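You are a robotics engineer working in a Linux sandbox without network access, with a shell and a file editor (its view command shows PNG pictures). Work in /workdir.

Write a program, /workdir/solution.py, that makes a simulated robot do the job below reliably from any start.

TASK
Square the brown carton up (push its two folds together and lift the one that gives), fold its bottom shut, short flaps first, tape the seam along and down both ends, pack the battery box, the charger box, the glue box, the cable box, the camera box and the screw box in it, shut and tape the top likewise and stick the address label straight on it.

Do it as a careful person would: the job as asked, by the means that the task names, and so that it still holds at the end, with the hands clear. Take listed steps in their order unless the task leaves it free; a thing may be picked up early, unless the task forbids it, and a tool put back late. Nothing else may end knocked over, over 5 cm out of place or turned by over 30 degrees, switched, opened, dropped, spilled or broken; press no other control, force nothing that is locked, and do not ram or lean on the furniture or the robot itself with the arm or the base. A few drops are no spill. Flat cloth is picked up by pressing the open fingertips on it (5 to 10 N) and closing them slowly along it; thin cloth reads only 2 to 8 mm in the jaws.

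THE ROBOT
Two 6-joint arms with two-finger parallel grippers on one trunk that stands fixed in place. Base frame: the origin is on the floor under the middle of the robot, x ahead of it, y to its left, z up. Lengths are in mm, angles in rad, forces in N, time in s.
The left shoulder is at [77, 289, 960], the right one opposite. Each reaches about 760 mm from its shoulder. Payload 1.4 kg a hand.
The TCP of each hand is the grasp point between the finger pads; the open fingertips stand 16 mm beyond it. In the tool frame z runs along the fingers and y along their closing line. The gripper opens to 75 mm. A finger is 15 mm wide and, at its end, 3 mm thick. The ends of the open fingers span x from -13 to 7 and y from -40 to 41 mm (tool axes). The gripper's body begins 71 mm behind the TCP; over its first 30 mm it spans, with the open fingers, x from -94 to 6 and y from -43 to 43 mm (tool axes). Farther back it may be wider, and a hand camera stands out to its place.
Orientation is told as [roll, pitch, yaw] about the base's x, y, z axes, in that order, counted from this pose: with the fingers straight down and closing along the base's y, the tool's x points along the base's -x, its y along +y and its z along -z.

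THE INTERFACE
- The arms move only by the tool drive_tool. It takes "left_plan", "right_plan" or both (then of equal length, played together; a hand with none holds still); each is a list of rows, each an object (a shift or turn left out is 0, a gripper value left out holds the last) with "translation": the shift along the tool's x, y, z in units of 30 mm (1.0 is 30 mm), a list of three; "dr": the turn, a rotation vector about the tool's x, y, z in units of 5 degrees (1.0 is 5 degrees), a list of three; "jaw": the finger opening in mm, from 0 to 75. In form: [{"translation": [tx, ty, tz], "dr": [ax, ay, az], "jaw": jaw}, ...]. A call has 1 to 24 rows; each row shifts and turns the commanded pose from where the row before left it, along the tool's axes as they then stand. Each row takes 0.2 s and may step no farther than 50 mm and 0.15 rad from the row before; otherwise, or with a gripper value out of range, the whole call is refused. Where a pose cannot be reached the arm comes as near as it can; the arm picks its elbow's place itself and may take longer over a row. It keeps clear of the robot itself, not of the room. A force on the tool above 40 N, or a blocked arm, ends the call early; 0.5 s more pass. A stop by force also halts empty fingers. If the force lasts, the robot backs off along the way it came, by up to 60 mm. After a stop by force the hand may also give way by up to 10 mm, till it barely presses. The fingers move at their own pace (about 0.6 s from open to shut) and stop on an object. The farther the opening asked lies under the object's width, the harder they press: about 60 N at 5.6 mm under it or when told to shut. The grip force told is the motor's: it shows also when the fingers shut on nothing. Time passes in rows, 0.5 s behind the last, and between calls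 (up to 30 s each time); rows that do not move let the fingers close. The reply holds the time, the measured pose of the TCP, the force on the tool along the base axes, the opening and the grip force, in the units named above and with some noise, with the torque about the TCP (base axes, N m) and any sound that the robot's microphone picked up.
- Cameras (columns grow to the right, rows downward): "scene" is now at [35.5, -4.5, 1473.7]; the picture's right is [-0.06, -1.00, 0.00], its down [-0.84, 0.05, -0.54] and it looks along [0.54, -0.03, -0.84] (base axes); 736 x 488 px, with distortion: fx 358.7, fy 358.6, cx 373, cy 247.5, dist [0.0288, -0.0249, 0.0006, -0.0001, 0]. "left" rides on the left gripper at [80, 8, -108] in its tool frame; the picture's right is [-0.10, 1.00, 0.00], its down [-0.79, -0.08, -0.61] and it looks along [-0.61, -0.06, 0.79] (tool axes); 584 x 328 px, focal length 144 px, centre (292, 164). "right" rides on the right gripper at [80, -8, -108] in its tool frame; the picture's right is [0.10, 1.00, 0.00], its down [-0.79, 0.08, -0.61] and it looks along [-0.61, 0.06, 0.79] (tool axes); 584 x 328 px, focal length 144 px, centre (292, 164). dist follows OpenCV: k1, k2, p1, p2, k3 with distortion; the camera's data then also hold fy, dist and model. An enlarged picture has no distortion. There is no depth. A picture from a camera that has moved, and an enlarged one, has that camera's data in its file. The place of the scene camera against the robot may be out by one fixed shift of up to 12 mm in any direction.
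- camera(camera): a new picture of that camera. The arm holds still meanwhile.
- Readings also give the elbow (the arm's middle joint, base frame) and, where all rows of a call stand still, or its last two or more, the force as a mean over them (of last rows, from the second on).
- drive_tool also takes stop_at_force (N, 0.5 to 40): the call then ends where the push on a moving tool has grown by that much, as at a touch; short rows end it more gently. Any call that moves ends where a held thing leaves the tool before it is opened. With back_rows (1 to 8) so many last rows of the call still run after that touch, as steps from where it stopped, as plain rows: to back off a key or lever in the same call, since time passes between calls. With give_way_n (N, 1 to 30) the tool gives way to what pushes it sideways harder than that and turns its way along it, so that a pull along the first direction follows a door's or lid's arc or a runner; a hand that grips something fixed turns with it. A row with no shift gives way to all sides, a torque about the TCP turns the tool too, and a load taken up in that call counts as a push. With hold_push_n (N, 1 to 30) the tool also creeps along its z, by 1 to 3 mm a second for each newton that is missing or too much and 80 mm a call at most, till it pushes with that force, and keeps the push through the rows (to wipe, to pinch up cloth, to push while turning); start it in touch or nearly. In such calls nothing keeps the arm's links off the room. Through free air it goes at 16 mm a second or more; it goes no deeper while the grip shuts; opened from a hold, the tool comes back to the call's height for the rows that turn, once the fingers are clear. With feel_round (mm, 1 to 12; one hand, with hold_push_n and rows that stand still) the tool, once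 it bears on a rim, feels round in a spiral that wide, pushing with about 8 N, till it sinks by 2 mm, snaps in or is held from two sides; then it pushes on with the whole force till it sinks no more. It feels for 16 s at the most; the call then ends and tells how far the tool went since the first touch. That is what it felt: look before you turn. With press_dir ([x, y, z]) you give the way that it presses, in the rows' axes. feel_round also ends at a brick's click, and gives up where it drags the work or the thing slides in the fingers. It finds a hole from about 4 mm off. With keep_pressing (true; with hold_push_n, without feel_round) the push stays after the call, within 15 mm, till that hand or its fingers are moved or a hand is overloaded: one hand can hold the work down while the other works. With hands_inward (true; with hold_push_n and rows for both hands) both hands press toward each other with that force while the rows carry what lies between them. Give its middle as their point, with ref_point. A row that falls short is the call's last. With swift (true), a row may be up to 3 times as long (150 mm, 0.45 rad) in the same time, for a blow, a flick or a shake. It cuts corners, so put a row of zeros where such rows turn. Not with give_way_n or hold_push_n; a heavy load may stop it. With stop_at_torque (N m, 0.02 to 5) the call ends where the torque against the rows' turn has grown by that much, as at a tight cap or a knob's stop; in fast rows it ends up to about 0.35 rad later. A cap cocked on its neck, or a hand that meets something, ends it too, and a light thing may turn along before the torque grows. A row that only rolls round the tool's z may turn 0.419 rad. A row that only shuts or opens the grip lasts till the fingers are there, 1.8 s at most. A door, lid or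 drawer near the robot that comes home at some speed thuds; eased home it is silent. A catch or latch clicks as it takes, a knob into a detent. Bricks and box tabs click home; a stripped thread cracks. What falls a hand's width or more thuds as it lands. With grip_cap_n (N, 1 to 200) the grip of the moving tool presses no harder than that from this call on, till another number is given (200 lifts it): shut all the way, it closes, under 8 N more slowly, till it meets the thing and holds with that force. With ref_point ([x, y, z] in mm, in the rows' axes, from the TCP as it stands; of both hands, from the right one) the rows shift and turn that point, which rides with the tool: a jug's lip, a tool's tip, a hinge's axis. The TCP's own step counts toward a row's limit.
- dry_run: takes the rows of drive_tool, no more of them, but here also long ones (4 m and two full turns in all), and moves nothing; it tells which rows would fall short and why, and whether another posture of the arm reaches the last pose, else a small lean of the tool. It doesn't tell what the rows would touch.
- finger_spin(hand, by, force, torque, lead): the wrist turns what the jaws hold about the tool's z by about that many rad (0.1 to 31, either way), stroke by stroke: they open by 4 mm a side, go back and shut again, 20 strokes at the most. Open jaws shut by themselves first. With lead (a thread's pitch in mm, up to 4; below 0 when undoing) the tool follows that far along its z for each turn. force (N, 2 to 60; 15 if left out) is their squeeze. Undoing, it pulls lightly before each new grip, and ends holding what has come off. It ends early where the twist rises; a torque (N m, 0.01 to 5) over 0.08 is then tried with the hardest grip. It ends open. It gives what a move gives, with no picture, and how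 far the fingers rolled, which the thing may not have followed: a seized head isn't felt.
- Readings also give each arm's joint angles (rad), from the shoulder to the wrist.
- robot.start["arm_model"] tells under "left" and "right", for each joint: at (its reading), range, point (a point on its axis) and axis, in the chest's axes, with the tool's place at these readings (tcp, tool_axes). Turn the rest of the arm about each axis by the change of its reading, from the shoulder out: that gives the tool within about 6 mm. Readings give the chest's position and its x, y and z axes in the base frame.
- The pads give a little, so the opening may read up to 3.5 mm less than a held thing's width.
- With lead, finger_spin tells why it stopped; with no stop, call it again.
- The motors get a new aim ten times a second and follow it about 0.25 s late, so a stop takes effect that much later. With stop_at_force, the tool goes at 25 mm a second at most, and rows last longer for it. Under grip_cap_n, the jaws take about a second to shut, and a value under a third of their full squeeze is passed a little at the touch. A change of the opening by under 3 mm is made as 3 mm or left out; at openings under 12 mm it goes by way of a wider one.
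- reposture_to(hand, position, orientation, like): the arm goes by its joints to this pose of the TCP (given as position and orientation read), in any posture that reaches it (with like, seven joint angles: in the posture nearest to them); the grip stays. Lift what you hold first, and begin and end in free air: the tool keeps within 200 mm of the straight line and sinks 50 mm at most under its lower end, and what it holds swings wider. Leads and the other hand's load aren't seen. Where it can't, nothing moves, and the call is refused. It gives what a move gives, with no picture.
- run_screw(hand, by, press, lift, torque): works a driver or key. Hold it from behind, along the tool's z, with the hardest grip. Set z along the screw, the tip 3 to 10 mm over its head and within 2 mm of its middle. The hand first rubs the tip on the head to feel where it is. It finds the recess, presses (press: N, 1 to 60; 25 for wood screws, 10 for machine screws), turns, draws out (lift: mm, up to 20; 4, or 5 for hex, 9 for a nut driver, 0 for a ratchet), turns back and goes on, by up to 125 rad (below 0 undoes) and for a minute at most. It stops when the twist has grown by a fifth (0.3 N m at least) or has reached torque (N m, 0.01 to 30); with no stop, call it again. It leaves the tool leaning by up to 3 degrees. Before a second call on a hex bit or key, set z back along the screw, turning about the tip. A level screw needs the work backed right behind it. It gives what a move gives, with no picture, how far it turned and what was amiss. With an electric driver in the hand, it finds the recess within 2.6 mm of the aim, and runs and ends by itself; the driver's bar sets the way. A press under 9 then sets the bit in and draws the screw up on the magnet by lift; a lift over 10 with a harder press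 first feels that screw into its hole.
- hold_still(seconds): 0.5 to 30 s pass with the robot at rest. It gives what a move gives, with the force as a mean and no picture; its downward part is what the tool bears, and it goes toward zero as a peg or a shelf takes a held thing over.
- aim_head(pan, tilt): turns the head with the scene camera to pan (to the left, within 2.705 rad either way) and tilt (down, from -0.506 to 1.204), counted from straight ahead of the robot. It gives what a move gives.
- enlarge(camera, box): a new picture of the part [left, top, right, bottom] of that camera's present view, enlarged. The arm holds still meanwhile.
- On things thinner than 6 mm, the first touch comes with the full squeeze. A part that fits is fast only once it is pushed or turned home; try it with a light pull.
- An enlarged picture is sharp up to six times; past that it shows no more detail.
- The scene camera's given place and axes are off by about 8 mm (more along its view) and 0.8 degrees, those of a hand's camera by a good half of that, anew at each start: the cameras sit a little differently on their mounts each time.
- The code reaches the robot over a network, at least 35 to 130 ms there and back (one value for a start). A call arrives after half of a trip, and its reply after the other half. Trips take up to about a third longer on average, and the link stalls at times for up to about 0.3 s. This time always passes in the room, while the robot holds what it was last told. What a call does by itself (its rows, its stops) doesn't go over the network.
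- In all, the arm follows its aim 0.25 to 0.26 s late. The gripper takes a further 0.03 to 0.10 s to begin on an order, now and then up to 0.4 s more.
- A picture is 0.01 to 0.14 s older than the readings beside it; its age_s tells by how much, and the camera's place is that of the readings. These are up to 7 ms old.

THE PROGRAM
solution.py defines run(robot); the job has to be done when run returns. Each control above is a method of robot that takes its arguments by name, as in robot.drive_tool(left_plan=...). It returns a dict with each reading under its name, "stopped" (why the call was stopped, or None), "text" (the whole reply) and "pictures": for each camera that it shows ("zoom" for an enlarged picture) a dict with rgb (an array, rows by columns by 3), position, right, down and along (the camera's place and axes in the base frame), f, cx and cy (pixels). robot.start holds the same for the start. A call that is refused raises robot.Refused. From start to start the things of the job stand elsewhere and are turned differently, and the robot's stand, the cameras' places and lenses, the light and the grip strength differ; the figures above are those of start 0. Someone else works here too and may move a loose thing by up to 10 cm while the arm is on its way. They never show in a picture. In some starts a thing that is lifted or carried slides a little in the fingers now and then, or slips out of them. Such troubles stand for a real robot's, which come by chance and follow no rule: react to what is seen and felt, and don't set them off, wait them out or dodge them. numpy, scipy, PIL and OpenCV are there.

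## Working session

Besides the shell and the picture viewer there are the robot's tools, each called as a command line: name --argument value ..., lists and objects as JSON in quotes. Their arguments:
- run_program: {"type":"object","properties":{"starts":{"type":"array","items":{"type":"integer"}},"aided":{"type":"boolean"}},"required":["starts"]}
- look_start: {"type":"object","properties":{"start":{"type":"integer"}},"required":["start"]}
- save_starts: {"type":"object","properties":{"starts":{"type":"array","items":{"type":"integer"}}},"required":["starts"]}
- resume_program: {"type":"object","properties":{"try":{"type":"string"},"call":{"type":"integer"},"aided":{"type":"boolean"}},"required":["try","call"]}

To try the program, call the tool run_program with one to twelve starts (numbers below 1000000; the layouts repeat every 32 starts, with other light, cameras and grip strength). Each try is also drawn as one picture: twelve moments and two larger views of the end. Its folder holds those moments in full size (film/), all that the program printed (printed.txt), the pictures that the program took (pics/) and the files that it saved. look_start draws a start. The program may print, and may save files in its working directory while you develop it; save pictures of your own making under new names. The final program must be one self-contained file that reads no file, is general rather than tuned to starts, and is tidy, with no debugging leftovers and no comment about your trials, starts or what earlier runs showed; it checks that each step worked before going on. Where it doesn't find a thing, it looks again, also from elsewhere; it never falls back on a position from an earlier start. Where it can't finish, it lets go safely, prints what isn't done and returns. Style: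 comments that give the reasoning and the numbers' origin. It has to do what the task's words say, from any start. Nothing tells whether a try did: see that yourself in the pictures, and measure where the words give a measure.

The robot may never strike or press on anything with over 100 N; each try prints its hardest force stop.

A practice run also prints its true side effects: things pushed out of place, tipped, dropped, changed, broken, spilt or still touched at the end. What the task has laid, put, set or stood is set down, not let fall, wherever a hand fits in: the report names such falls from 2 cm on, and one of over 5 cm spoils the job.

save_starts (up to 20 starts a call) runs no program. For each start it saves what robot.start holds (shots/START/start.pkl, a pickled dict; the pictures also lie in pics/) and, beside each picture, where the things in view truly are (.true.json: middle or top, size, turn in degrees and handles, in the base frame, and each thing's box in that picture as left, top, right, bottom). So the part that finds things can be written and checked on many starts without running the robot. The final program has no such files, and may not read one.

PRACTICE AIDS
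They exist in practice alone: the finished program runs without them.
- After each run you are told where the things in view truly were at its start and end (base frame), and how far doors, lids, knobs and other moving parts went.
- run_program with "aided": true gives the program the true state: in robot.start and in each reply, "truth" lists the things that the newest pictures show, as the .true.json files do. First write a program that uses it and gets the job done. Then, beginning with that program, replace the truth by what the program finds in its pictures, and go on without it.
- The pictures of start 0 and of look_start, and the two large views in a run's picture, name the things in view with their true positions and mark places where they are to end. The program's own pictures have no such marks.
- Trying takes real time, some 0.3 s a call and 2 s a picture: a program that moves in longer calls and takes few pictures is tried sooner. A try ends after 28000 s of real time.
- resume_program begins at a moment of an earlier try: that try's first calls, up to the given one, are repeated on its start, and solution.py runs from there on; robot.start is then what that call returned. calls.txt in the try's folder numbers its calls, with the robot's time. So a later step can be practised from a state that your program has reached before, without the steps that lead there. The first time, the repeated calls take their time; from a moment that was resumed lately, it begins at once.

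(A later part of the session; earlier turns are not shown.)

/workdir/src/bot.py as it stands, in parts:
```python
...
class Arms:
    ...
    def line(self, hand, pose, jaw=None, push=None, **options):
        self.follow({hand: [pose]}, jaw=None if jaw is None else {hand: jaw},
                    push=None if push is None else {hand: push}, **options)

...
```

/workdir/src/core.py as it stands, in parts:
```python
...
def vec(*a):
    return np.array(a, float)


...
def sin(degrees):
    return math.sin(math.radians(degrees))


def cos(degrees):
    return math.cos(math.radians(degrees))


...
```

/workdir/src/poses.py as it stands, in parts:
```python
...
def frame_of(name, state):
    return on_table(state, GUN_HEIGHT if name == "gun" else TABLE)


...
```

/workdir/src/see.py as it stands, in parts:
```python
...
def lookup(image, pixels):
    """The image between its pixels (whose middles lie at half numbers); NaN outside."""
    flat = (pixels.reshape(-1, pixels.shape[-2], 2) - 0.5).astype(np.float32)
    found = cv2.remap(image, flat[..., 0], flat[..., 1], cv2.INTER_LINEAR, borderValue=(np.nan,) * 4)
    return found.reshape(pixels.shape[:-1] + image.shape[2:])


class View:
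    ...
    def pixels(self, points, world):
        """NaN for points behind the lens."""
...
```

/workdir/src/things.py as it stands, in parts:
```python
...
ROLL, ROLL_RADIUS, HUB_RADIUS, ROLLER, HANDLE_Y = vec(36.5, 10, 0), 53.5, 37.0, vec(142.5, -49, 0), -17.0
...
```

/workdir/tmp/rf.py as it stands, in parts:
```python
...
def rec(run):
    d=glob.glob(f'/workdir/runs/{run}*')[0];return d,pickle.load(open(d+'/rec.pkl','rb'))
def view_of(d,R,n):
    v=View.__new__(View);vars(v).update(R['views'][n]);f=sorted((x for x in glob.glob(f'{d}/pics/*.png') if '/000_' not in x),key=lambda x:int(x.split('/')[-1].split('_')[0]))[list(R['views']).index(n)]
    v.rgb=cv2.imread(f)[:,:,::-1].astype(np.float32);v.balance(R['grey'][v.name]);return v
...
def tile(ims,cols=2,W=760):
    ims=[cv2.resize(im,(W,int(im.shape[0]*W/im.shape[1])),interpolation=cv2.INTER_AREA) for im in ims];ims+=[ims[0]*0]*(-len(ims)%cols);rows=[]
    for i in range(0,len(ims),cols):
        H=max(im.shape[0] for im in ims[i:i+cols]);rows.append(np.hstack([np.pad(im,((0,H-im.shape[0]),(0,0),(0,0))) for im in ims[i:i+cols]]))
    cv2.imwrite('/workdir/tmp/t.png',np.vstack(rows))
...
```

```bash
cd /workdir && awk '/fold the long bottom/,0' runs/064_start19/log.txt | cut -c1-200 | sed -n 1,140p
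```

```text
[211  386] ===== fold the long bottom flaps
[211  386] > crease_long_flaps
[212  386]  FIT carton 0.97 [212] [397.8 -57.7  -1.4  90.2  86.1   1.2  84.   -0.8  -1.2  -4.4   0.8  -0.6   1. ] | true inside [404.0, -54.0, 921.0] -91.0 
[213  392]  m24 l:[ 282   23 1060] lag[  7 -58 -27] P[0 0 0] w0 
[214  393]  m3 l:[ 284  -35 1032] lag[4 0 1] P[0 0 0] w0 
[215  398]  m23 r:[ 503  -80 1030] lag[ 4 -1  2] P[0 0 0] w0 
[216  400]  m3 l:[286 -35 998] lag[2 0 0] P[0 0 0] w0 r:[504 -78 995] lag[ 3 -2  3] P[0 0 0] w0 
[217  400]  m1 r:[507 -80 997] lag[0 0 0] P[0 0 0] w0 
[218  401]  m1 l:[287 -36 997] lag[1 1 1] P[0 0 0] w0 
[219  402]  m3 l:[ 308  -36 1001] lag[-5  1 -2] P[2 0 0] w0 r:[488 -79 999] lag[ 4 -1  0] P[-2  0  0] w0 
[220  404]  m4 l:[324 -34 999] lag[-1 -2 -1] P[ 5  0 -1] w0 r:[467 -81 995] lag[5 1 3] P[-5  0 -1] w0 
[221  405]  m4 l:[334 -36 995] lag[ 7 -1 -3] P[ 4  0 -2] w0 r:[459 -82 992] lag[-4  3  0] P[-3  0 -2] w0 
[222  407]  m4 l:[355 -38 983] lag[ 2  2 -1] P[ 5  0 -4] w0 r:[448 -82 987] lag[-9  3 -5] P[-3  0 -3] w0 
[223  408]  m2 l:[355 -38 981] lag[2 2 1] P[ 5  0 -5] w0 r:[440 -82 982] lag[-2  3  0] P[-5  0 -4] w0 
[224  409]  m4 l:[365 -35 962] lag[ 2 -2  4] P[ 4  0 -6] w0 r:[420 -79 958] lag[9 1 8] P[-3  0 -6] w0 
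[225  410]  m3 l:[370 -36 946] lag[-2 -1  2] P[ 2  0 -6] w0 r:[422 -78 947] lag[5 0 1] P[-1  0 -4] w0 
[226  411]  m2 l:[368 -41 934] lag[-2  4 -2] P[ 0  0 -6] w0 r:[435 -77 940] lag[-5 -2 -8] P[ 0  0 -4] w0 
[227  412]  m2 l:[368 -41 933] lag[-2  4 -1] P[ 0  0 -9] w0 r:[428 -80 926] lag[2 1 6] P[ 0  0 -9] w0 
[229  424]  m19 l:[ 359  112 1004] lag[3 2 2] P[0 0 0] w0 r:[ 431 -228 1005] lag[ 2 -1  1] P[0 0 0] w0 
[230  429]  m23 l:[149 542 985] lag[ 2  1 -1] P[0 0 0] w0 
[231  435]  m23 r:[ 151 -544  984] lag[1 1 0] P[0 0 0] w0 
[232  435]  FIT carton 0.76 [232] [382.5 -55.4  -8.7  92.2  84.5  41.2  83.9  52.7  -0.3  -4.4   0.2   2.1   1. ] | true inside [390.0, -52.0, 921.0] -98.0 rw=88 
[232  435]  EXC crease_long_flaps Failed('a long flap springs back too far')
[232  435] > back_off
[233  436]  m3 l:[147 543 987] lag[ 3 -1 -1] P[0 0 0] w0 r:[ 150 -545  984] lag[1 1 0] P[0 0 0] w0 
[234  437]  m1 l:[147 543 987] lag[ 3 -1 -1] P[0 0 0] w0 
[235  438]  m1 r:[ 150 -545  984] lag[1 1 0] P[0 0 0] w0 
[235  438] > crease_long_flaps
[236  438]  FIT carton 0.80 [236] [382.3 -55.5  -8.7  91.3  83.5  38.7  83.9  52.6  -0.2  -4.4   1.5   2.2   1. ] | true inside [390.0, -52.0, 921.0] -98.0 rw=88 
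[236  438]  > carry
[237  442]   m17 l:[404 106 886] lag[3 0 0] P[0 0 0] w0 
[238  445]   m14 r:[ 354 -217  885] lag[3 0 1] P[0 0 0] w0 
[240  445]   FIT carton 0.67 [239, 240] [383.2 -54.7  -8.8  88.3  83.5  38.7  83.9  52.6  -0.2  -4.4   1.5   2.2   1. ] | true inside [390.0, -52.0, 921.0] -98.0 lb=94 fb=53 lw=88 lt=0 rb=90 rw=88 rt=
[241  446]   m1 l:[402  84 885] lag[ 3 -1  1] P[0 0 0] w0 r:[ 360 -193  885] lag[2 0 1] P[0 0 0] w0 
[242  447]   m1 l:[402  82 885] lag[2 1 1] P[0 0 0] w0 r:[ 359 -193  883] lag[3 0 3] P[0 0 0] w0 
[243  448]   m1 l:[405  84 886] lag[ 0 -1  0] P[0 0 0] w0 r:[ 362 -193  887] lag[ 0  0 -1] P[0 0 0] w0 
[244  449]   m3 l:[400  69 884] lag[2 0 2] P[0 0 0] w0 r:[ 364 -178  887] lag[ 0  0 -1] P[0 0 0] w0 
[245  451]   m4 l:[401  65 886] lag[2 1 0] P[ -2 -10   0] w0 r:[ 364 -176  888] lag[ 0  0 -2] P[ 2 10  0] w0 
[246  452]   m1 l:[400  66 891] lag[2 1 2] P[ -2 -10   1] w0 r:[ 368 -176  898] lag[-4  0 -5] P[ 2 10  1] w0 
[247  452]   m1 l:[400  69 892] lag[1 0 1] P[ -1 -10   1] w0 r:[ 376 -174  897] lag[-3 -2 -4] P[ 1 10  1] w0 
[248  453]   m1 l:[398  70 890] lag[3 0 3] P[ -1 -10   1] w0 r:[ 385 -174  897] lag[-3 -1 -4] P[ 1 10  1] w0 
[249  454]   m1 l:[398  71 891] lag[3 1 2] P[  0 -10   1] w0 r:[ 392 -173  895] lag[-1 -1 -2] P[ 0 10  1] w0 
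[250  455]   m1 l:[398  72 892] lag[2 1 1] P[  0 -10   1] w0 r:[ 403 -172  897] lag[-3 -1 -4] P[ 0 10  1] w0 
[251  455]   m1 l:[397  71 885] lag[3 2 1] P[  0 -10   0] w0 r:[ 400 -172  887] lag[ 0 -1 -1] P[ 0 10  0] w0 
[252  457]   m4 l:[399  75 882] lag[ 1 -2  4] P[0 0 0] w0 r:[ 400 -176  885] lag[0 3 1] P[0 0 0] w0 
[253  458]   m5 l:[400 112 886] lag[0 1 0] P[0 0 0] w0 r:[ 400 -213  887] lag[ 0  0 -1] P[0 0 0] w0 
[254  462]  m17 l:[149 541 983] lag[3 1 1] P[0 0 0] w0 
[255  466]  m15 r:[ 150 -542  983] lag[ 1 -1  1] P[0 0 0] w0 
[256  466]  FIT carton 0.94 [256] [398.9 -51.8   0.3  89.1  82.8  40.   83.9  52.9  -0.5  -4.4   0.5   1.1   1. ] | true inside [407.0, -48.0, 921.0] -89.0 
[257  472]  m24 l:[ 338  -33 1028] lag[1 1 3] P[0 0 0] w0 
[258  477]  m24 r:[ 413  -86 1072] lag[ 45  14 -42] P[0 0 0] w0 
[259  478]  m2 r:[ 456  -69 1034] lag[ 2 -2 -3] P[0 0 0] w0 
[260  479]  m3 l:[337 -33 989] lag[3 1 7] P[0 0 0] w0 r:[455 -69 995] lag[ 3 -2  1] P[0 0 0] w0 
[261  480]  m1 l:[337 -32 992] lag[2 0 4] P[0 0 0] w0 r:[455 -70 995] lag[ 4 -1  1] P[0 0 0] w0 
[262  481]  m1 l:[339 -33 997] lag[ 1  1 -1] P[0 0 0] w0 r:[456 -73 994] lag[2 1 2] P[0 0 0] w0 
[263  482]  m3 l:[358 -30 984] lag[-6 -2  2] P[ 2  0 -1] w0 r:[432 -74 976] lag[15  2 11] P[-2  0 -1] w0 
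[264  483]  m2 l:[369 -24 971] lag[-9 -8  9] P[ 3  0 -4] w0 r:[413 -75 961] lag[25  4 19] P[-3  0 -4] w0 
[265  484]  m2 l:[370 -26 967] lag[-4 -6  3] P[ 1  0 -2] w0 r:[424 -72 966] lag[8 1 5] P[-1  0 -1] w0 
[266  485]  m2 l:[372 -28 962] lag[-4 -4 -1] P[ 1  0 -1] w0 r:[426 -71 961] lag[3 0 0] P[ 0  0 -1] w0 
[267  486]  m2 l:[373 -30 955] lag[-4 -2 -5] P[ 0  0 -1] w0 r:[428 -70 953] lag[ 1 -2 -3] P[ 0  0 -1] w0 
[268  487]  m2 l:[374 -31 946] lag[-5 -1 -5] P[ 0  0 -2] w0 r:[430 -70 943] lag[ 0 -1 -2] P[ 0  0 -1] w0 
[269  488]  m2 l:[371 -32 935] lag[-5  0 -3] P[ 0  0 -3] w0 r:[436 -69 939] lag[-4 -3 -7] P[ 0  0 -2] w0 
[270  489]  m2 l:[368 -33 933] lag[-3  1 -1] P[ 0  0 -9] w0 r:[430 -73 926] lag[2 1 6] P[ 0  0 -9] w0 
[272  501]  m19 l:[ 357  118 1006] lag[ 2  0 -1] P[0 0 0] w0 r:[ 440 -221 1006] lag[0 0 0] P[0 0 0] w0 
[273  507]  m23 l:[150 542 986] lag[ 1  1 -2] P[0 0 0] w0 
[274  512]  m23 r:[ 152 -544  985] lag[ 0  2 -1] P[0 0 0] w0 
[275  512]  FIT carton 0.99 [275] [385.9 -51.   -2.7  87.9  81.4  53.2  85.1  53.2  -0.4  -4.4   1.6   2.1   1. ] | true inside [394.0, -47.0, 921.0] -92.0 
[275  512] ===== tape the bottom
[275  512] > tape
[276  512]  FIT carton 0.99 [276] [385.9 -50.8  -2.6  87.9  79.9  53.2  85.   53.3  -0.6  -4.4   1.6   2.2   1. ] | true inside [394.0, -47.0, 921.0] -92.0 
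[276  512]  > carry
[277  517]   m17 l:[393 112 887] lag[ 1  0 -1] P[0 0 0] w0 
[278  520]   m16 r:[ 374 -214  885] lag[4 0 1] P[0 0 0] w0 
[280  520]   FIT carton 0.68 [279, 280] [385.9 -49.8  -2.9  88.1  79.9  53.2  85.   53.3  -0.6  -4.4   1.6   2.2   1. ] | true inside [394.0, -47.0, 921.0] -92.0 lb=94 fb=53 lw=88 lt=0 rb=90 rw=88 rt=
[281  521]   m1 l:[392  90 885] lag[1 0 1] P[0 0 0] w0 r:[ 375 -190  886] lag[3 0 0] P[0 0 0] w0 
[282  522]   m1 r:[ 377 -188  887] lag[ 2 -1 -1] P[0 0 0] w0 
[283  523]   m1 r:[ 378 -189  887] lag[ 1  0 -1] P[0 0 0] w0 
[284  524]   m3 l:[390  76 885] lag[ 2 -1  1] P[0 0 0] w0 r:[ 380 -175  886] lag[0 0 0] P[0 0 0] w0 
[285  526]   m4 l:[390  72 886] lag[2 1 0] P[ -1 -10   0] w0 r:[ 381 -171  887] lag[-2 -1 -1] P[ 1 10  0] w0 
[286  527]   m1 l:[388  72 890] lag[5 1 3] P[ -1 -10   1] w0 r:[ 381 -172  895] lag[-1 -1 -2] P[ 1 10  1] w0 
[287  528]   m5 l:[359  52 893] lag[2 1 0] P[  1 -10   1] w0 r:[ 396 -189  895] lag[ 0 -2 -2] P[-1 10  1] w0 
[288  530]   m5 l:[328  28 894] lag[ 1  1 -1] P[ 3 -9  1] w0 r:[ 410 -200  895] lag[ 1 -3 -2] P[-3  9  1] w0 
[289  532]   m5 l:[299  -1 892] lag[1 0 1] P[ 5 -9  1] w0 r:[ 424 -210  893] lag[ 1 -2  0] P[-5  9  1] w0 
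[290  533]   m5 l:[271 -33 892] lag[1 0 1] P[ 7 -7  1] w0 r:[ 435 -213  892] lag[ 2 -3  1] P[-7  7  1] w0 
[291  534]   m1 l:[271 -33 888] lag[ 2  0 -2] P[ 7 -7  0] w0 r:[ 435 -213  884] lag[ 2 -3  2] P[-7  7  0] w0 
[292  535]   m4 l:[269 -32 885] lag[ 3 -1  1] P[0 0 0] w0 r:[ 436 -216  879] lag[ 1 -1  7] P[0 0 0] w0 
[293  537]   m5 l:[244  -5 884] lag[2 1 2] P[0 0 0] w0 r:[ 462 -245  883] lag[ 2 -1  3] P[0 0 0] w0 
[294  542]  m21 l:[150 542 985] lag[ 2  1 -1] P[0 0 0] w0 
[295  547]  m22 r:[ 151 -543  983] lag[1 0 1] P[0 0 0] w0 
[296  547]  FIT carton 1.00 [296] [ 351.4 -124.3   42.2   89.8   77.5   53.4   84.4   52.3    0.1   -3.1    1.6    1.3    1. ] | true inside [360.0, -122.0, 921.0] -48.0 fb=53 ft=1 
[296  547]  > take gun
[297  550]   m13 r:[ 449 -589  807] lag[3 0 1] P[0 0 0] w45 
[298  550]   FIT gun 0.96 [298] [ 495.8 -542.2   30.1] | true [504.0, -541.0, 769.0] 30.0 tilt 0 @298
[299  552]   m2 r:[ 452 -586  780] lag[2 0 1] P[0 0 0] w45 
[300  552]   m1 r:[ 454 -585  780] lag[ 0 -1  1] P[0 0 0] w45 
[301  554]   m4 r:[ 451 -584  752] lag[ 3 -2  1] P[0 0 0] w45 
[302  554]   m1 r:[ 452 -584  750] lag[ 2 -2  3] P[0 0 0] w45 
[303  555]   m1 r:[ 453 -584  749] lag[ 1 -2  4] P[0 0 0] w22 
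[304  556]   m1 r:[ 453 -584  749] lag[ 1 -2  4] P[0 0 0] w22 
[305  558]   m6 r:[ 453 -583  805] lag[ 1 -3  3] P[0 0 0] w22 
[306  558]  FIT carton 1.00 [306] [ 351.4 -124.3   42.2   89.8   77.    53.4   83.8   52.3    0.2   -3.1    1.6    1.2    1. ] | true inside [360.0, -122.0, 921.0] -48.0 ft=1 rb=88 rt=-0 
[306  558]  > lay_tape
[307  564]   m24 r:[ 597 -470  953] lag[-30 132 125] P[0 0 0] w22 
[308  568]   m20 r:[ 566 -338 1078] lag[1 0 0] P[0 0 0] w22 
[308  568]   > shut_long_flaps [ 351.4 -124.3   42.2]
[309  575]    m24 l:[ 350   -3 1031] lag[-29 -88 -25] P[0 0 0] w75 
[310  576]    m4 l:[ 319  -91 1005] lag[3 0 1] P[0 0 0] w75 
[311  577]    m1 l:[ 320  -91 1004] lag[2 0 2] P[0 0 0] w75 
[312  578]    m1 l:[ 321  -93 1007] lag[ 0  2 -1] P[0 0 0] w75 
[313  579]    m4 l:[321 -93 977] lag[ 0  2 -2] P[0 0 0] w68 
[314  580]    m2 l:[317 -87 953] lag[ 4 -4 10] P[ 0  0 -5] w58 
[315  581]    m3 l:[313 -82 930] lag[ 8 -9 19] P[ 0  0 -9] w48 
[316  583]    m3 l:[322 -93 927] lag[-1  2  4] P[  2  -2 -11] w42 
[317  584]   m4 r:[ 546 -315 1042] lag[ 2 -1  1] P[0 0 0] w22 
[317  584]   > see_gun_in_hand
[319  584]    FIT slip 0.60 [318, 319] [-0.9 -1.6 -5.3 -1.5 -1.3  2.1] | true [534.0, -317.0, 988.0] 130.0 tilt 91 @319
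[320  585]   m2 r:[ 447 -241  874] lag[-1  0  1] P[0 0 0] w22 
[321  586]   m3 r:[ 427 -221  878] lag[12 -6 -3] P[-3  3  0] w22  rip
[322  587]   m2 r:[ 423 -209  877] lag[11 -6 -2] P[-3  3  0] w22 
[323  589]   m7 r:[ 417 -197  921] lag[10 -7 -3] P[-3  3  1] w22  rip
[324  590]   m2 r:[ 387 -173  937] lag[ 33 -22 -13] P[-3  3  1] w22  rip
[325  593]   m9 r:[ 376 -156  935] lag[14 -4  7] P[-1  1 -4] w22 
[326  594]   m5 r:[ 365 -138  934] lag[11 -3  1] P[-1  1 -6] w22  rip
[327  596]   m6 r:[ 345 -113  935] lag[ 7 -2 -1] P[-1  1 -6] w22  rip
[328  598]   m4 l:[322 -91 968] lag[-1  0  3] P[0 0 0] w42 
[329  601]   m14 l:[379 -57 969] lag[ 1 -1  1] P[0 0 0] w0 
[330  603]   m7 l:[375 -52 928] lag[ 5 -5  2] P[  0   0 -11] w0  rip
[331  606]   m10 r:[320 -87 935] lag[ 8 -3  0] P[-1  1 -6] w22  rip
[332  608]   m10 r:[296 -60 935] lag[ 7 -4  0] P[-1  1 -6] w22  rip, rip
[333  612]   m17 r:[276 -38 934] lag[ 7 -5  1] P[-1  1 -6] w22  rip, rip
[334  616]   m17 r:[258 -20 934] lag[ 4 -2  0] P[-1  1 -6] w22  rip
[335  617]   m4 r:[258 -20 934] lag[0 0 0] P[0 0 0] w22  row 1 (row 1: the arm would meet the robot's body; short by 5.0 mm and 0.017 rad)
[335  617]   EXC lay_tape Failed('a move was cut short ({\'right\': "row 1 (row 1: the arm would meet the robot\'s body; short by 5.0 mm and 0.017 rad)"})')
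[335  617]  EXC tape Failed('a move was cut short ({\'right\': "row 1 (row 1: the arm would meet the robot\'s body; short by 5.0 mm and 0.017 rad)"})')
[335  617] > back_off
[336  618]  m3 l:[374 -53 929] lag[0 0 0] P[0 0 0] w0 r:[258 -20 934] lag[0 0 0] P[0 0 0] w22  row 1 (row 1: the arm would meet the robot's body; short by 18.0 mm and 0.087 rad)
[336  618]  EXC back_off Failed('a move was cut short ({\'right\': "row 1 (row 1: the arm would meet the robot\'s body; short by 18.0 mm and 0.087 rad)"})')
[336  618] > tape
[337  623]  m24 l:[150 542 986] lag[ 1  0 -2] P[0 0 0] w0 
[338  623]  FIT carton 0.48 [338] [331.7 -98.3  45.6  90.   78.2  54.5  83.9  53.    0.9  -2.7   1.6   0.9   1. ] | true inside [335.0, -93.0, 924.0] -44.0 lb=94 fb=90 lw=90 bb=90 lt=-0 
```

```bash
cd /workdir && grep PLAN runs/064_start*/log.txt | cut -c1-250; ls runs/064_start26/pics | grep png | tr '\n' ' '; cat tmp/tile.py
```

```text
runs/064_start19/log.txt:[ 40   78] PLAN [400. -50.   0.] [ 355. -125.   42.] [370. -35.   0.] [470. -60.   0.] table [ 234. -805.  854.  527.] board [ 721.5 -182.5   -2.9]
runs/064_start26/log.txt:[ 40   77] PLAN [385. -95.   0.] [400. -80.  42.] [355. -50.   0.] [ 455. -160.   -8.] table [ 195. -901.  815.  434.] board [ 687.  -254.5    0. ]
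000_left.png 000_right.png 000_scene.png 005_scene.png 006_zoom.png 007_zoom.png 010_left.png 012_left.png 015_left.png 017_left.png 020_left.png 022_left.png 025_left.png 027_left.png 031_right.png 034_right.png 036_right.png 039_right.png 041_right.png 044_right.png 047_right.png 049_right.png 054_left.png 073_left.png 075_right.png 094_right.png 097_left.png 113_left.png 115_left.png 133_left.png 137_zoom.png 154_zoom.png 158_left.png 182_zoom.png 197_zoom.png 198_zoom.png 203_left.png 204_right.png 221_zoom.png 224_left.png 225_right.png 243_zoom.png 244_zoom.png 264_zoom.png 265_zoom.png 289_zoom.png 290_zoom.png 293_left.png 294_right.png 311_zoom.png 313_right.png 323_zoom.png 336_right.png 337_zoom.png 379_right.png 382_zoom.png 383_zoom.png 386_left.png 387_right.png 402_zoom.png 406_left.png 407_right.png 425_zoom.png 429_left.png 430_right.png 448_zoom.png 449_zoom.png 453_left.png 454_right.png 470_zoom.png 472_left.png 497_zoom.png 499_left.png 525_zoom.png 527_scene.png 528_zoom.png 532_left.png 533_right.png 549_zoom.png 551_scene.png 553_scene.png 555_scene.png 557_scene.png 562_zoom.png 564_scene.png 566_scene.png 568_scene.png 570_scene.png #!/usr/bin/env python3
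import sys,cv2,numpy as np,os
# tile.py cols width files...
cols=int(sys.argv[1]);w=int(sys.argv[2]);ims=[]
for f in sys.argv[3:]:
    im=cv2.imread(f);im=cv2.resize(im,(w,int(w*im.shape[0]/im.shape[1])),interpolation=cv2.INTER_AREA)
    cv2.putText(im,os.path.basename(f)[:-4],(4,16),0,0.55,(0,255,255),2);ims.append(im)
rows=[]
for i in range(0,len(ims),cols):
    r=ims[i:i+cols];H=max(a.shape[0] for a in r)
    row=np.zeros((H,w*cols,3),np.uint8)
    for j,a in enumerate(r): row[:a.shape[0],j*w:(j+1)*w]=a
    rows.append(row)
cv2.imwrite('/workdir/tmp/t.png',np.vstack(rows))
```

```bash
cd /workdir && P=runs/064_start26/pics; python3 tmp/tile.py 3 460 $P/289_zoom.png $P/382_zoom.png $P/386_left.png $P/387_right.png $P/429_left.png $P/430_right.png $P/453_left.png $P/454_right.png $P/497_zoom.png
```

```text
(no output)
```

View /workdir/tmp/t.png

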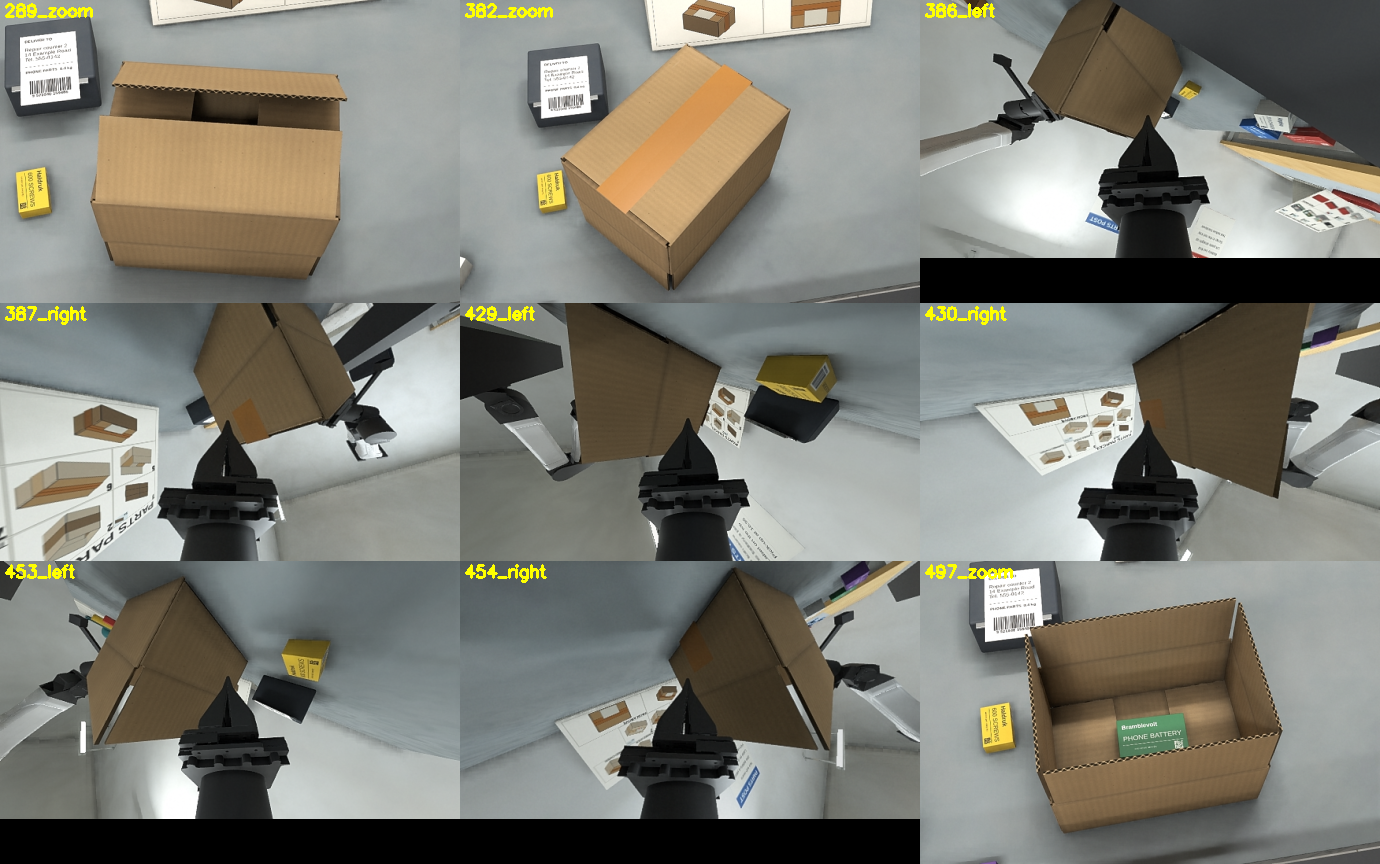

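```bash
cd /workdir && cat tmp/k5.py | head -120; ls runs/055*; tail -45 runs/055*/printed.txt | cut -c1-200
```

```text
def hold2(c,yaw,top,up=0,al=30,tau=52,la=80):
    K=turn(Z,yaw);d=turn(Z,la)@X;R=tool_axes(-d*sd(tau)-Z*cd(tau),-d)@turn(Z,90)
    return c*vec(1,1,0)+K@vec(66,al,top+up)-R@TIP,R
def heard(A): return ' '.join(str(A.reply[k]) for k in A.reply if 'sound' in k or 'heard' in k)
class Strip:
    def __init__(s,A,c,yaw):
        s.A,s.c,s.yaw=A,c*vec(1,1,0),yaw;s.K=turn(Z,yaw);s.T=s.K@Y;s.side=0.
    def at(s): return s.K.T@(s.A.spot('right')-s.c)
    def pose(s,al,z,g): return gun_pose(s.A,s.c+s.K@vec(s.side,al,z),s.yaw,g)
    def go(s,al,z,g,f=(0,0),step=7):
        s.A.follow({'right':[s.pose(al,z,g)]},step=step,swing=4,push={'right':f[0]*s.T+f[1]*Z})
        p=s.at();s.side=float(np.clip(s.side-.5*p[0],-12,12))
        ins=truth(s.A.reply,'inside').get('inside',{}).get('top')
        print(round(al),round(z),g,'>',p.round().astype(int),(s.K.T@(true_roller(s.A)-s.c)).round().astype(int),ins and (s.K.T@(vec(*ins)-s.c)).round().astype(int),heard(s.A))
        return p[1],p[2]
MK='MOCK' in globals()
@logged
def run(robot):
    A=arms(robot);snap(A);h='right'
    c,yaw=vec(417,-80,876),42;K=turn(Z,yaw);T=K@Y;top=930
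    S=Strip(A,c,yaw);W=lambda al,z:S.c+K@vec(0,al,z)
    A.arm['left'].point=TIPS[1]
    A.swing_to({'left':hold_pose(c,yaw,45,75)},jaw={'left':75});A.settle('left',within=2,tries=2)
    A.line('left',*hold_pose(c,yaw,45,44),step=10,jaw=68)
    for up,w,F in ((32,58,5),(18,48,9),(0,42,11)):
        A.line('left',*hold_pose(c,yaw,45,up),push=-F*Z-(2.5 if F>10 else 0)*T,step=6,jaw=w,rows=2)
    A.swing_to({h:S.pose(-200,930,25)})
    A.follow({h:[S.pose(-160,875,25)]});A.settle(h,within=3);snap(A);assert A.width(h)>15
    p,R=A.pose(h);A.arm[h].point=R.T@(true_roller(A)-p);print(A.arm[h].point)
    A.follow({h:[S.pose(-150,875,25)]});A.settle(h,within=3)
    al,z=S.go(-135,top-55,25,(4,0))
    wall,z=S.go(al,top-55,25,(4,0))
    wall,z=S.go(wall,top-12,25,(4,1))
    for up in range(-6,24,4):
        al,z=S.go(wall,top+up,25,(4,1))
        if al>wall+10: break
    al,z=S.go(al+8,top+12,22,(1,-4))
    al,z=S.go(wall+105,z,20,(1,-6))
    A.shift('left',40*Z,push=0*Z,step=10);A.arm['left'].point=TIP
    A.swing_to({'left':hold2(c,yaw,top,40)},jaw={'left':0});A.line('left',*hold2(c,yaw,top),push=-11*Z,step=6)
    al,z=S.go(wall+175,z,0,(1,-6))
    al,high=S.go(wall+235,z,-50,(1,-5))
    for a in range(245,285,4):
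        al,z=S.go(wall+a,high,-55,(1,-4))
        if z<high-8: break
    al,z=S.go(al,z-5,-58,(-4,-1))
    al,z=S.go(al,top-52,-58,(-4,-1))
    far=al
    for a,dz,g in ((8,4,-40),(14,12,-25),(14,22,-25),(14,32,-25),(14,42,-20)):
        S.go(far+a,top-52-dz,g,(0,-1))
        if 'snap' in heard(A): break
    S.go(far+40,top-60,-25,step=12);S.go(far+40,top+50,-25,step=15)
    A.shift('left',vec(0,30,40),push=0*Z);A.swing_to({'left':(vec(300,450,1000),turn(Z,30)@DOWN)})
    A.follow({h:[S.pose(-200,1000,0)]});snap(A);snap(A,W(40,900),200)
    rep(A,'','inside','bottom')
calls.txt
film
film.png
log.pkl
pics
printed.txt
solution.py
states.pkl
restored 302.2 302.2
[193.52  23.94   3.6 ]
-135 875 25 > [  -3 -125  879] [  -3 -129  877] [ -1   3 921] 
-125 875 25 > [   2 -124  878] [   2 -130  876] [ -1   3 921] 
-124 918 25 > [   2 -116  925] [   0 -120  922] [ -3  12 921] 
-116 924 25 > [   0 -111  928] [  -2 -117  927] [ -3  15 922] rip
-116 928 25 > [   2 -105  939] [   0 -109  938] [ -3  15 921] rip
-97 942 22 > [ -7 -81 942] [-10 -82 942] [ -3  15 921] rip
-11 942 20 > [ -3  -3 941] [ -4  -6 941] [ -3  15 921] rip, rip
59 941 0 > [  3  62 940] [  0  58 941] [ -4  15 921] rip, rip, rip, rip
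119 940 -50 > [  7 128 938] [  2 122 940] [ -4  15 921] rip
129 938 -55 > [  3 137 937] [  0 132 940] [ -4  15 921] 
133 938 -55 > [  3 141 938] [  0 135 940] [ -4  15 921] 
137 938 -55 > [  1 151 933] [ -2 148 933] [ -4  15 921] 
141 938 -55 > [ -1 158 922] [ -3 155 923] [ -4  15 921] 
158 917 -58 > [ -7 154 914] [ -9 153 916] [ -4  15 921] 
154 878 -58 > [ -2 154 875] [ -6 154 876] [ -4  15 921] rip
162 874 -40 > [ -6 160 866] [-10 157 865] [ -4  15 921] 
168 866 -25 > [  0 174 862] [ -2 171 861] [ -4  15 921] 
168 856 -25 > [  6 180 858] [  4 177 857] [ -4  15 921] 
168 846 -25 > [  8 186 853] [  4 183 852] [ -4  15 921] 
168 836 -20 > [ 10 198 855] [  9 195 853] [ -4  15 921] 
194 870 -25 > [-10 193 869] [-15 189 866] [ -4  15 921] 
194 980 -25 > [ -2 194 981] [ -7 193 978] [ -4  15 921] snap
 t=379 lF[ 0  0 -1] rF[0 0 0] |inside [404.0, -71.0, 921.0] -49.0|right B 92|front B 90|back B 90|left B 93
```

```bash
cd /workdir && awk '/> lay_tape/,0' runs/062_start19/log.txt | cut -c1-160 | sed -n 24,50p; ls runs/062_start19/pics | grep png | tail -8
```

```text
[282  516]   m14 l:[453   0 968] lag[ 2 -1  2] P[0 0 0] w0 
[283  518]   m7 l:[453   5 927] lag[ 2 -6  3] P[  0   0 -11] w0 
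[284  521]   m10 r:[403 -40 934] lag[ 5 -8  0] P[-1  1 -6] w22  rip, rip
[285  524]   m11 r:[381 -16 934] lag[ 3 -7  0] P[-1  1 -6] w22  rip, rip
[286  528]   m18 r:[362   7 933] lag[ 2 -8  1] P[-1  1 -6] w22  rip
[287  532]   m17 r:[343  26 934] lag[ 0 -6 -1] P[-1  1 -6] w22  rip, rip
[288  533]   m4 r:[329  43 927] lag[  6 -16   7] P[-1  1 -4] w22 
[289  534]   m1 r:[324  44 913] lag[  8 -14  21] P[-1  1 -4] w22 
[290  536]   m6 r:[321  35 905] lag[1 7 3] P[ 3 -3 -1] w22 
[291  537]   m2 r:[326  38 904] lag[ 2  4 -4] P[ 3 -3 -1] w22 
[292  538]   m4 r:[328  50 892] lag[  2  -8 -16] P[ 3 -3 -1] w22 
[293  540]   m4 r:[300  57 874] lag[ 3 11  2] P[0 0 0] w22 
[294  540]   m12 r:[300  56 874] lag[0 0 0] P[0 0 0] w22  row 1 (row 1: the arm would meet the other arm; short by 13.0 mm and 0.017 rad)
[294  540]   EXC lay_tape Failed("a move was cut short ({'right': 'row 1 (row 1: the arm would meet the other arm; short by 13.0 mm and 0.017 rad)'})")
[294  540]  EXC tape Failed("a move was cut short ({'right': 'row 1 (row 1: the arm would meet the other arm; short by 13.0 mm and 0.017 rad)'})")
[294  540] > back_off
[295  542]  m3 l:[452   5 932] lag[ 0  0 -4] P[0 0 0] w0 r:[301  54 876] lag[ 0  2 -2] P[0 0 0] w22 
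[296  543]  m6 l:[456  32 983] lag[2 0 1] P[0 0 0] w0 
[297  545]  m5 r:[273  38 906] lag[-1 -2  3] P[0 0 0] w22 
[297  545] > tape
[298  550]  m21 l:[147 538 984] lag[4 4 0] P[0 0 0] w0 
[299  550]  FIT carton 0.54 [299] [408.5 -54.4  42.6  88.7  78.3  54.9  82.4  52.4   0.5 -13.8   0.8   1.6   1. ] | true inside [418.0, -52.0, 921.0] -47.0 lb=9
[299  550]  > lay_tape
[299  550]   EXC lay_tape Failed('the right hand has no clear way to [ 616. -277. 1082.]')
[299  550]  EXC tape Failed('the right hand has no clear way to [ 616. -277. 1082.]')
[299  550] > back_off
[300  552]  m3 l:[143 536 983] lag[4 3 1] P[0 0 0] w0 r:[276  38 906] lag[-3  0  0] P[0 0 0] w22 
271_right.png
288_zoom.png
291_right.png
301_zoom.png
313_right.png
314_zoom.png
343_zoom.png
347_zoom.png
```

```bash
cd /workdir && cat tmp/rf.py | head -40; cat > tmp/gunview.py <<'E'
exec(open('tmp/rf.py').read().split("if __name__")[0].split('for a in sys.argv')[0]) if False else None
E
ls runs/04[0-9]*/pics/*zoom*.png | head -40; P=runs/062_start19/pics; python3 tmp/tile.py 2 600 $P/314_zoom.png $P/343_zoom.png $P/347_zoom.png runs/064_start26/pics/337_zoom.png
```

```text
"""rf.py RUN:CALL ... : redo the recorded fits at those calls with the present code, and draw them"""
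exec(open('/workdir/tmp/v2.py').read())
import glob
def rec(run):
    d=glob.glob(f'/workdir/runs/{run}*')[0];return d,pickle.load(open(d+'/rec.pkl','rb'))
def view_of(d,R,n):
    v=View.__new__(View);vars(v).update(R['views'][n]);f=sorted((x for x in glob.glob(f'{d}/pics/*.png') if '/000_' not in x),key=lambda x:int(x.split('/')[-1].split('_')[0]))[list(R['views']).index(n)]
    v.rgb=cv2.imread(f)[:,:,::-1].astype(np.float32);v.balance(R['grey'][v.name]);return v
def drawfit(v,names,w,s=1):
    im=cv2.resize(v.rgb[:,:,::-1].astype(np.uint8),None,fx=s,fy=s,interpolation=cv2.INTER_CUBIC)
    for n in names:
        if n=='fingers' and v.name=='scene': continue
        sh=v.shape(n,w)
        for p in v.outline(sh,w)[1]:
            if np.isfinite(p).all() and abs(p).max()<5000: cv2.circle(im,(int(p[0]*s),int(p[1]*s)),1,(255,0,255),-1)
        for p in v.edges(sh,w,4)[2]: cv2.circle(im,(int(p[0]*s),int(p[1]*s)),1,(0,255,0),-1)
    return im
def tile(ims,cols=2,W=760):
    ims=[cv2.resize(im,(W,int(im.shape[0]*W/im.shape[1])),interpolation=cv2.INTER_AREA) for im in ims];ims+=[ims[0]*0]*(-len(ims)%cols);rows=[]
    for i in range(0,len(ims),cols):
        H=max(im.shape[0] for im in ims[i:i+cols]);rows.append(np.hstack([np.pad(im,((0,H-im.shape[0]),(0,0),(0,0))) for im in ims[i:i+cols]]))
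    cv2.imwrite('/workdir/tmp/t.png',np.vstack(rows))
if __name__=='__main__':
    ims=[]
    for a in sys.argv[1:]:
        run,n=a.split(':');d,R=rec(run)
        _,w,vs,names,free,plays,share,after=[f for f in R['fits'] if f[0]==int(n)][0]
        V=[view_of(d,R,k) for k in vs];sh=fit(w,V,names,free,plays);print(a,names,'%.2f was %.2f'%(sh,share),[w[k] for k in free])
        ims+=[drawfit(v,names,w,2) for v in V]
    tile(ims,2 if len(ims)<5 else 3,760 if len(ims)<5 else 560)
runs/040_start25/pics/180_zoom.png
runs/041_start25/pics/194_zoom.png
runs/042_start25/pics/235_zoom.png
runs/042_start25/pics/240_zoom.png
runs/042_start25/pics/244_zoom.png
runs/042_start25/pics/249_zoom.png
runs/043_start25/pics/254_zoom.png
runs/043_start25/pics/258_zoom.png
runs/044_start25/pics/252_zoom.png
runs/044_start25/pics/256_zoom.png
runs/045_start25/pics/258_zoom.png
runs/045_start25/pics/279_zoom.png
runs/045_start25/pics/289_zoom.png
runs/045_start25/pics/303_zoom.png
runs/045_start25/pics/312_zoom.png
runs/045_start25/pics/315_zoom.png
runs/047_start25/pics/263_zoom.png
runs/047_start25/pics/268_zoom.png
runs/047_start25/pics/273_zoom.png
runs/047_start25/pics/280_zoom.png
runs/047_start25/pics/283_zoom.png
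runs/048_start25/pics/278_zoom.png
runs/048_start25/pics/286_zoom.png
runs/048_start25/pics/289_zoom.png
```

View /workdir/tmp/t.png

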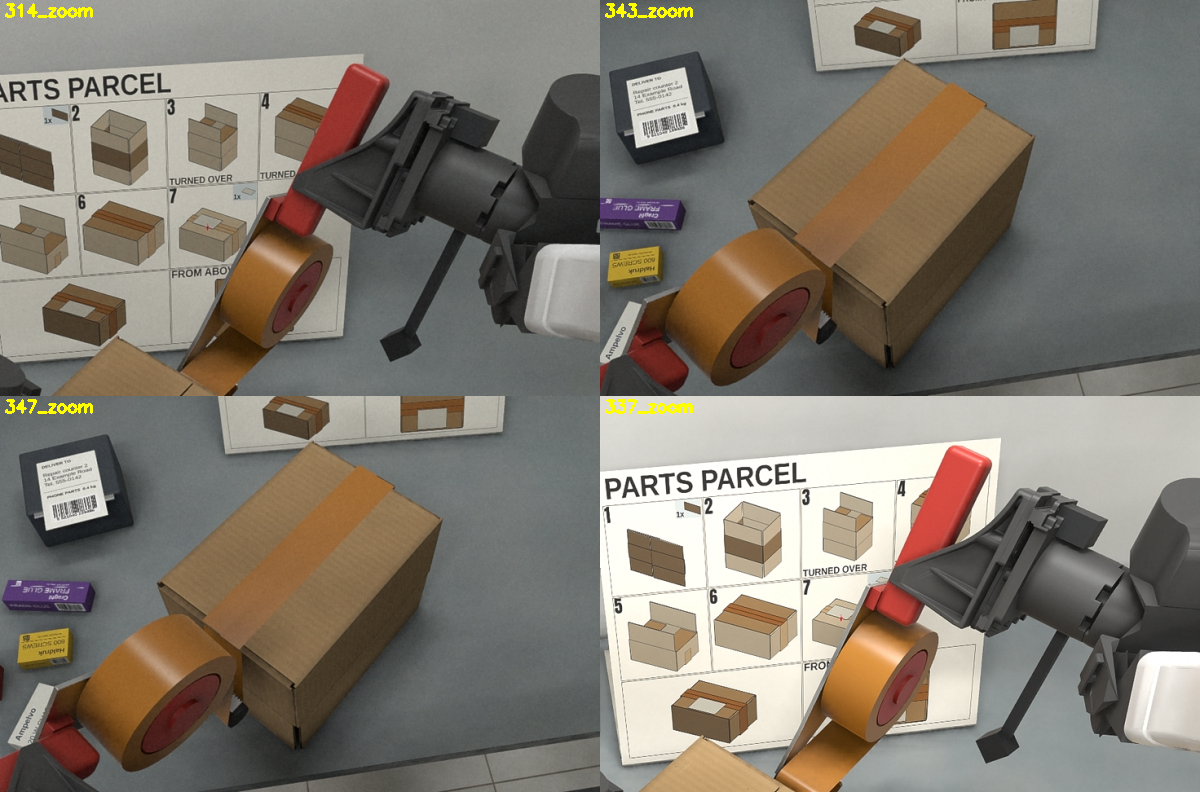

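```bash
cd /workdir && cat > tmp/gunview.py <<'E'
src=open('tmp/rf.py').read().split("if __name__")[0];exec(src)
ims=[]
for run,n in (('064_start26',273),('064_start19',298),('064_start26',7)):
    d,R=rec(run)
    if n==7:
        w=R['world'];n=[k for k in R['views']][1]
    else: w=[f for f in R['fits'] if f[0]==n][0][-1]
    v=view_of(d,R,n)
    for z in (24,):
        g=np.array([[(x,y,z) for x in np.arange(-30,180,0.33)] for y in np.arange(80,-90,-0.33)])
        p,K=frame_of('gun',w['gun']);im=np.nan_to_num(lookup(v.rgb,v.pixels(g@K.T+p,w)))[:,:,::-1].astype(np.uint8).copy()
        px=lambda a:(int((a[0]+30)/.33),int((80-a[1])/.33))
        cv2.circle(im,px(ROLLER),int(12/.33),(255,0,255),1);cv2.circle(im,px(ROLL),int(53.5/.33),(255,0,255),1);cv2.circle(im,px(ROLLER+vec(-11,27,0)),3,(0,255,0),-1)
        for gm in (32,):
            nrm=vec(cos(gm),sin(gm),0);t=vec(-sin(gm),cos(gm),0);c=ROLLER+12*nrm
            cv2.line(im,px(c-40*t),px(c+150*t),(255,255,0),1)
        ims.append(im)
tile(ims,3,520)
E
python3 -W ignore tmp/gunview.py
```

```text
(no output)
```

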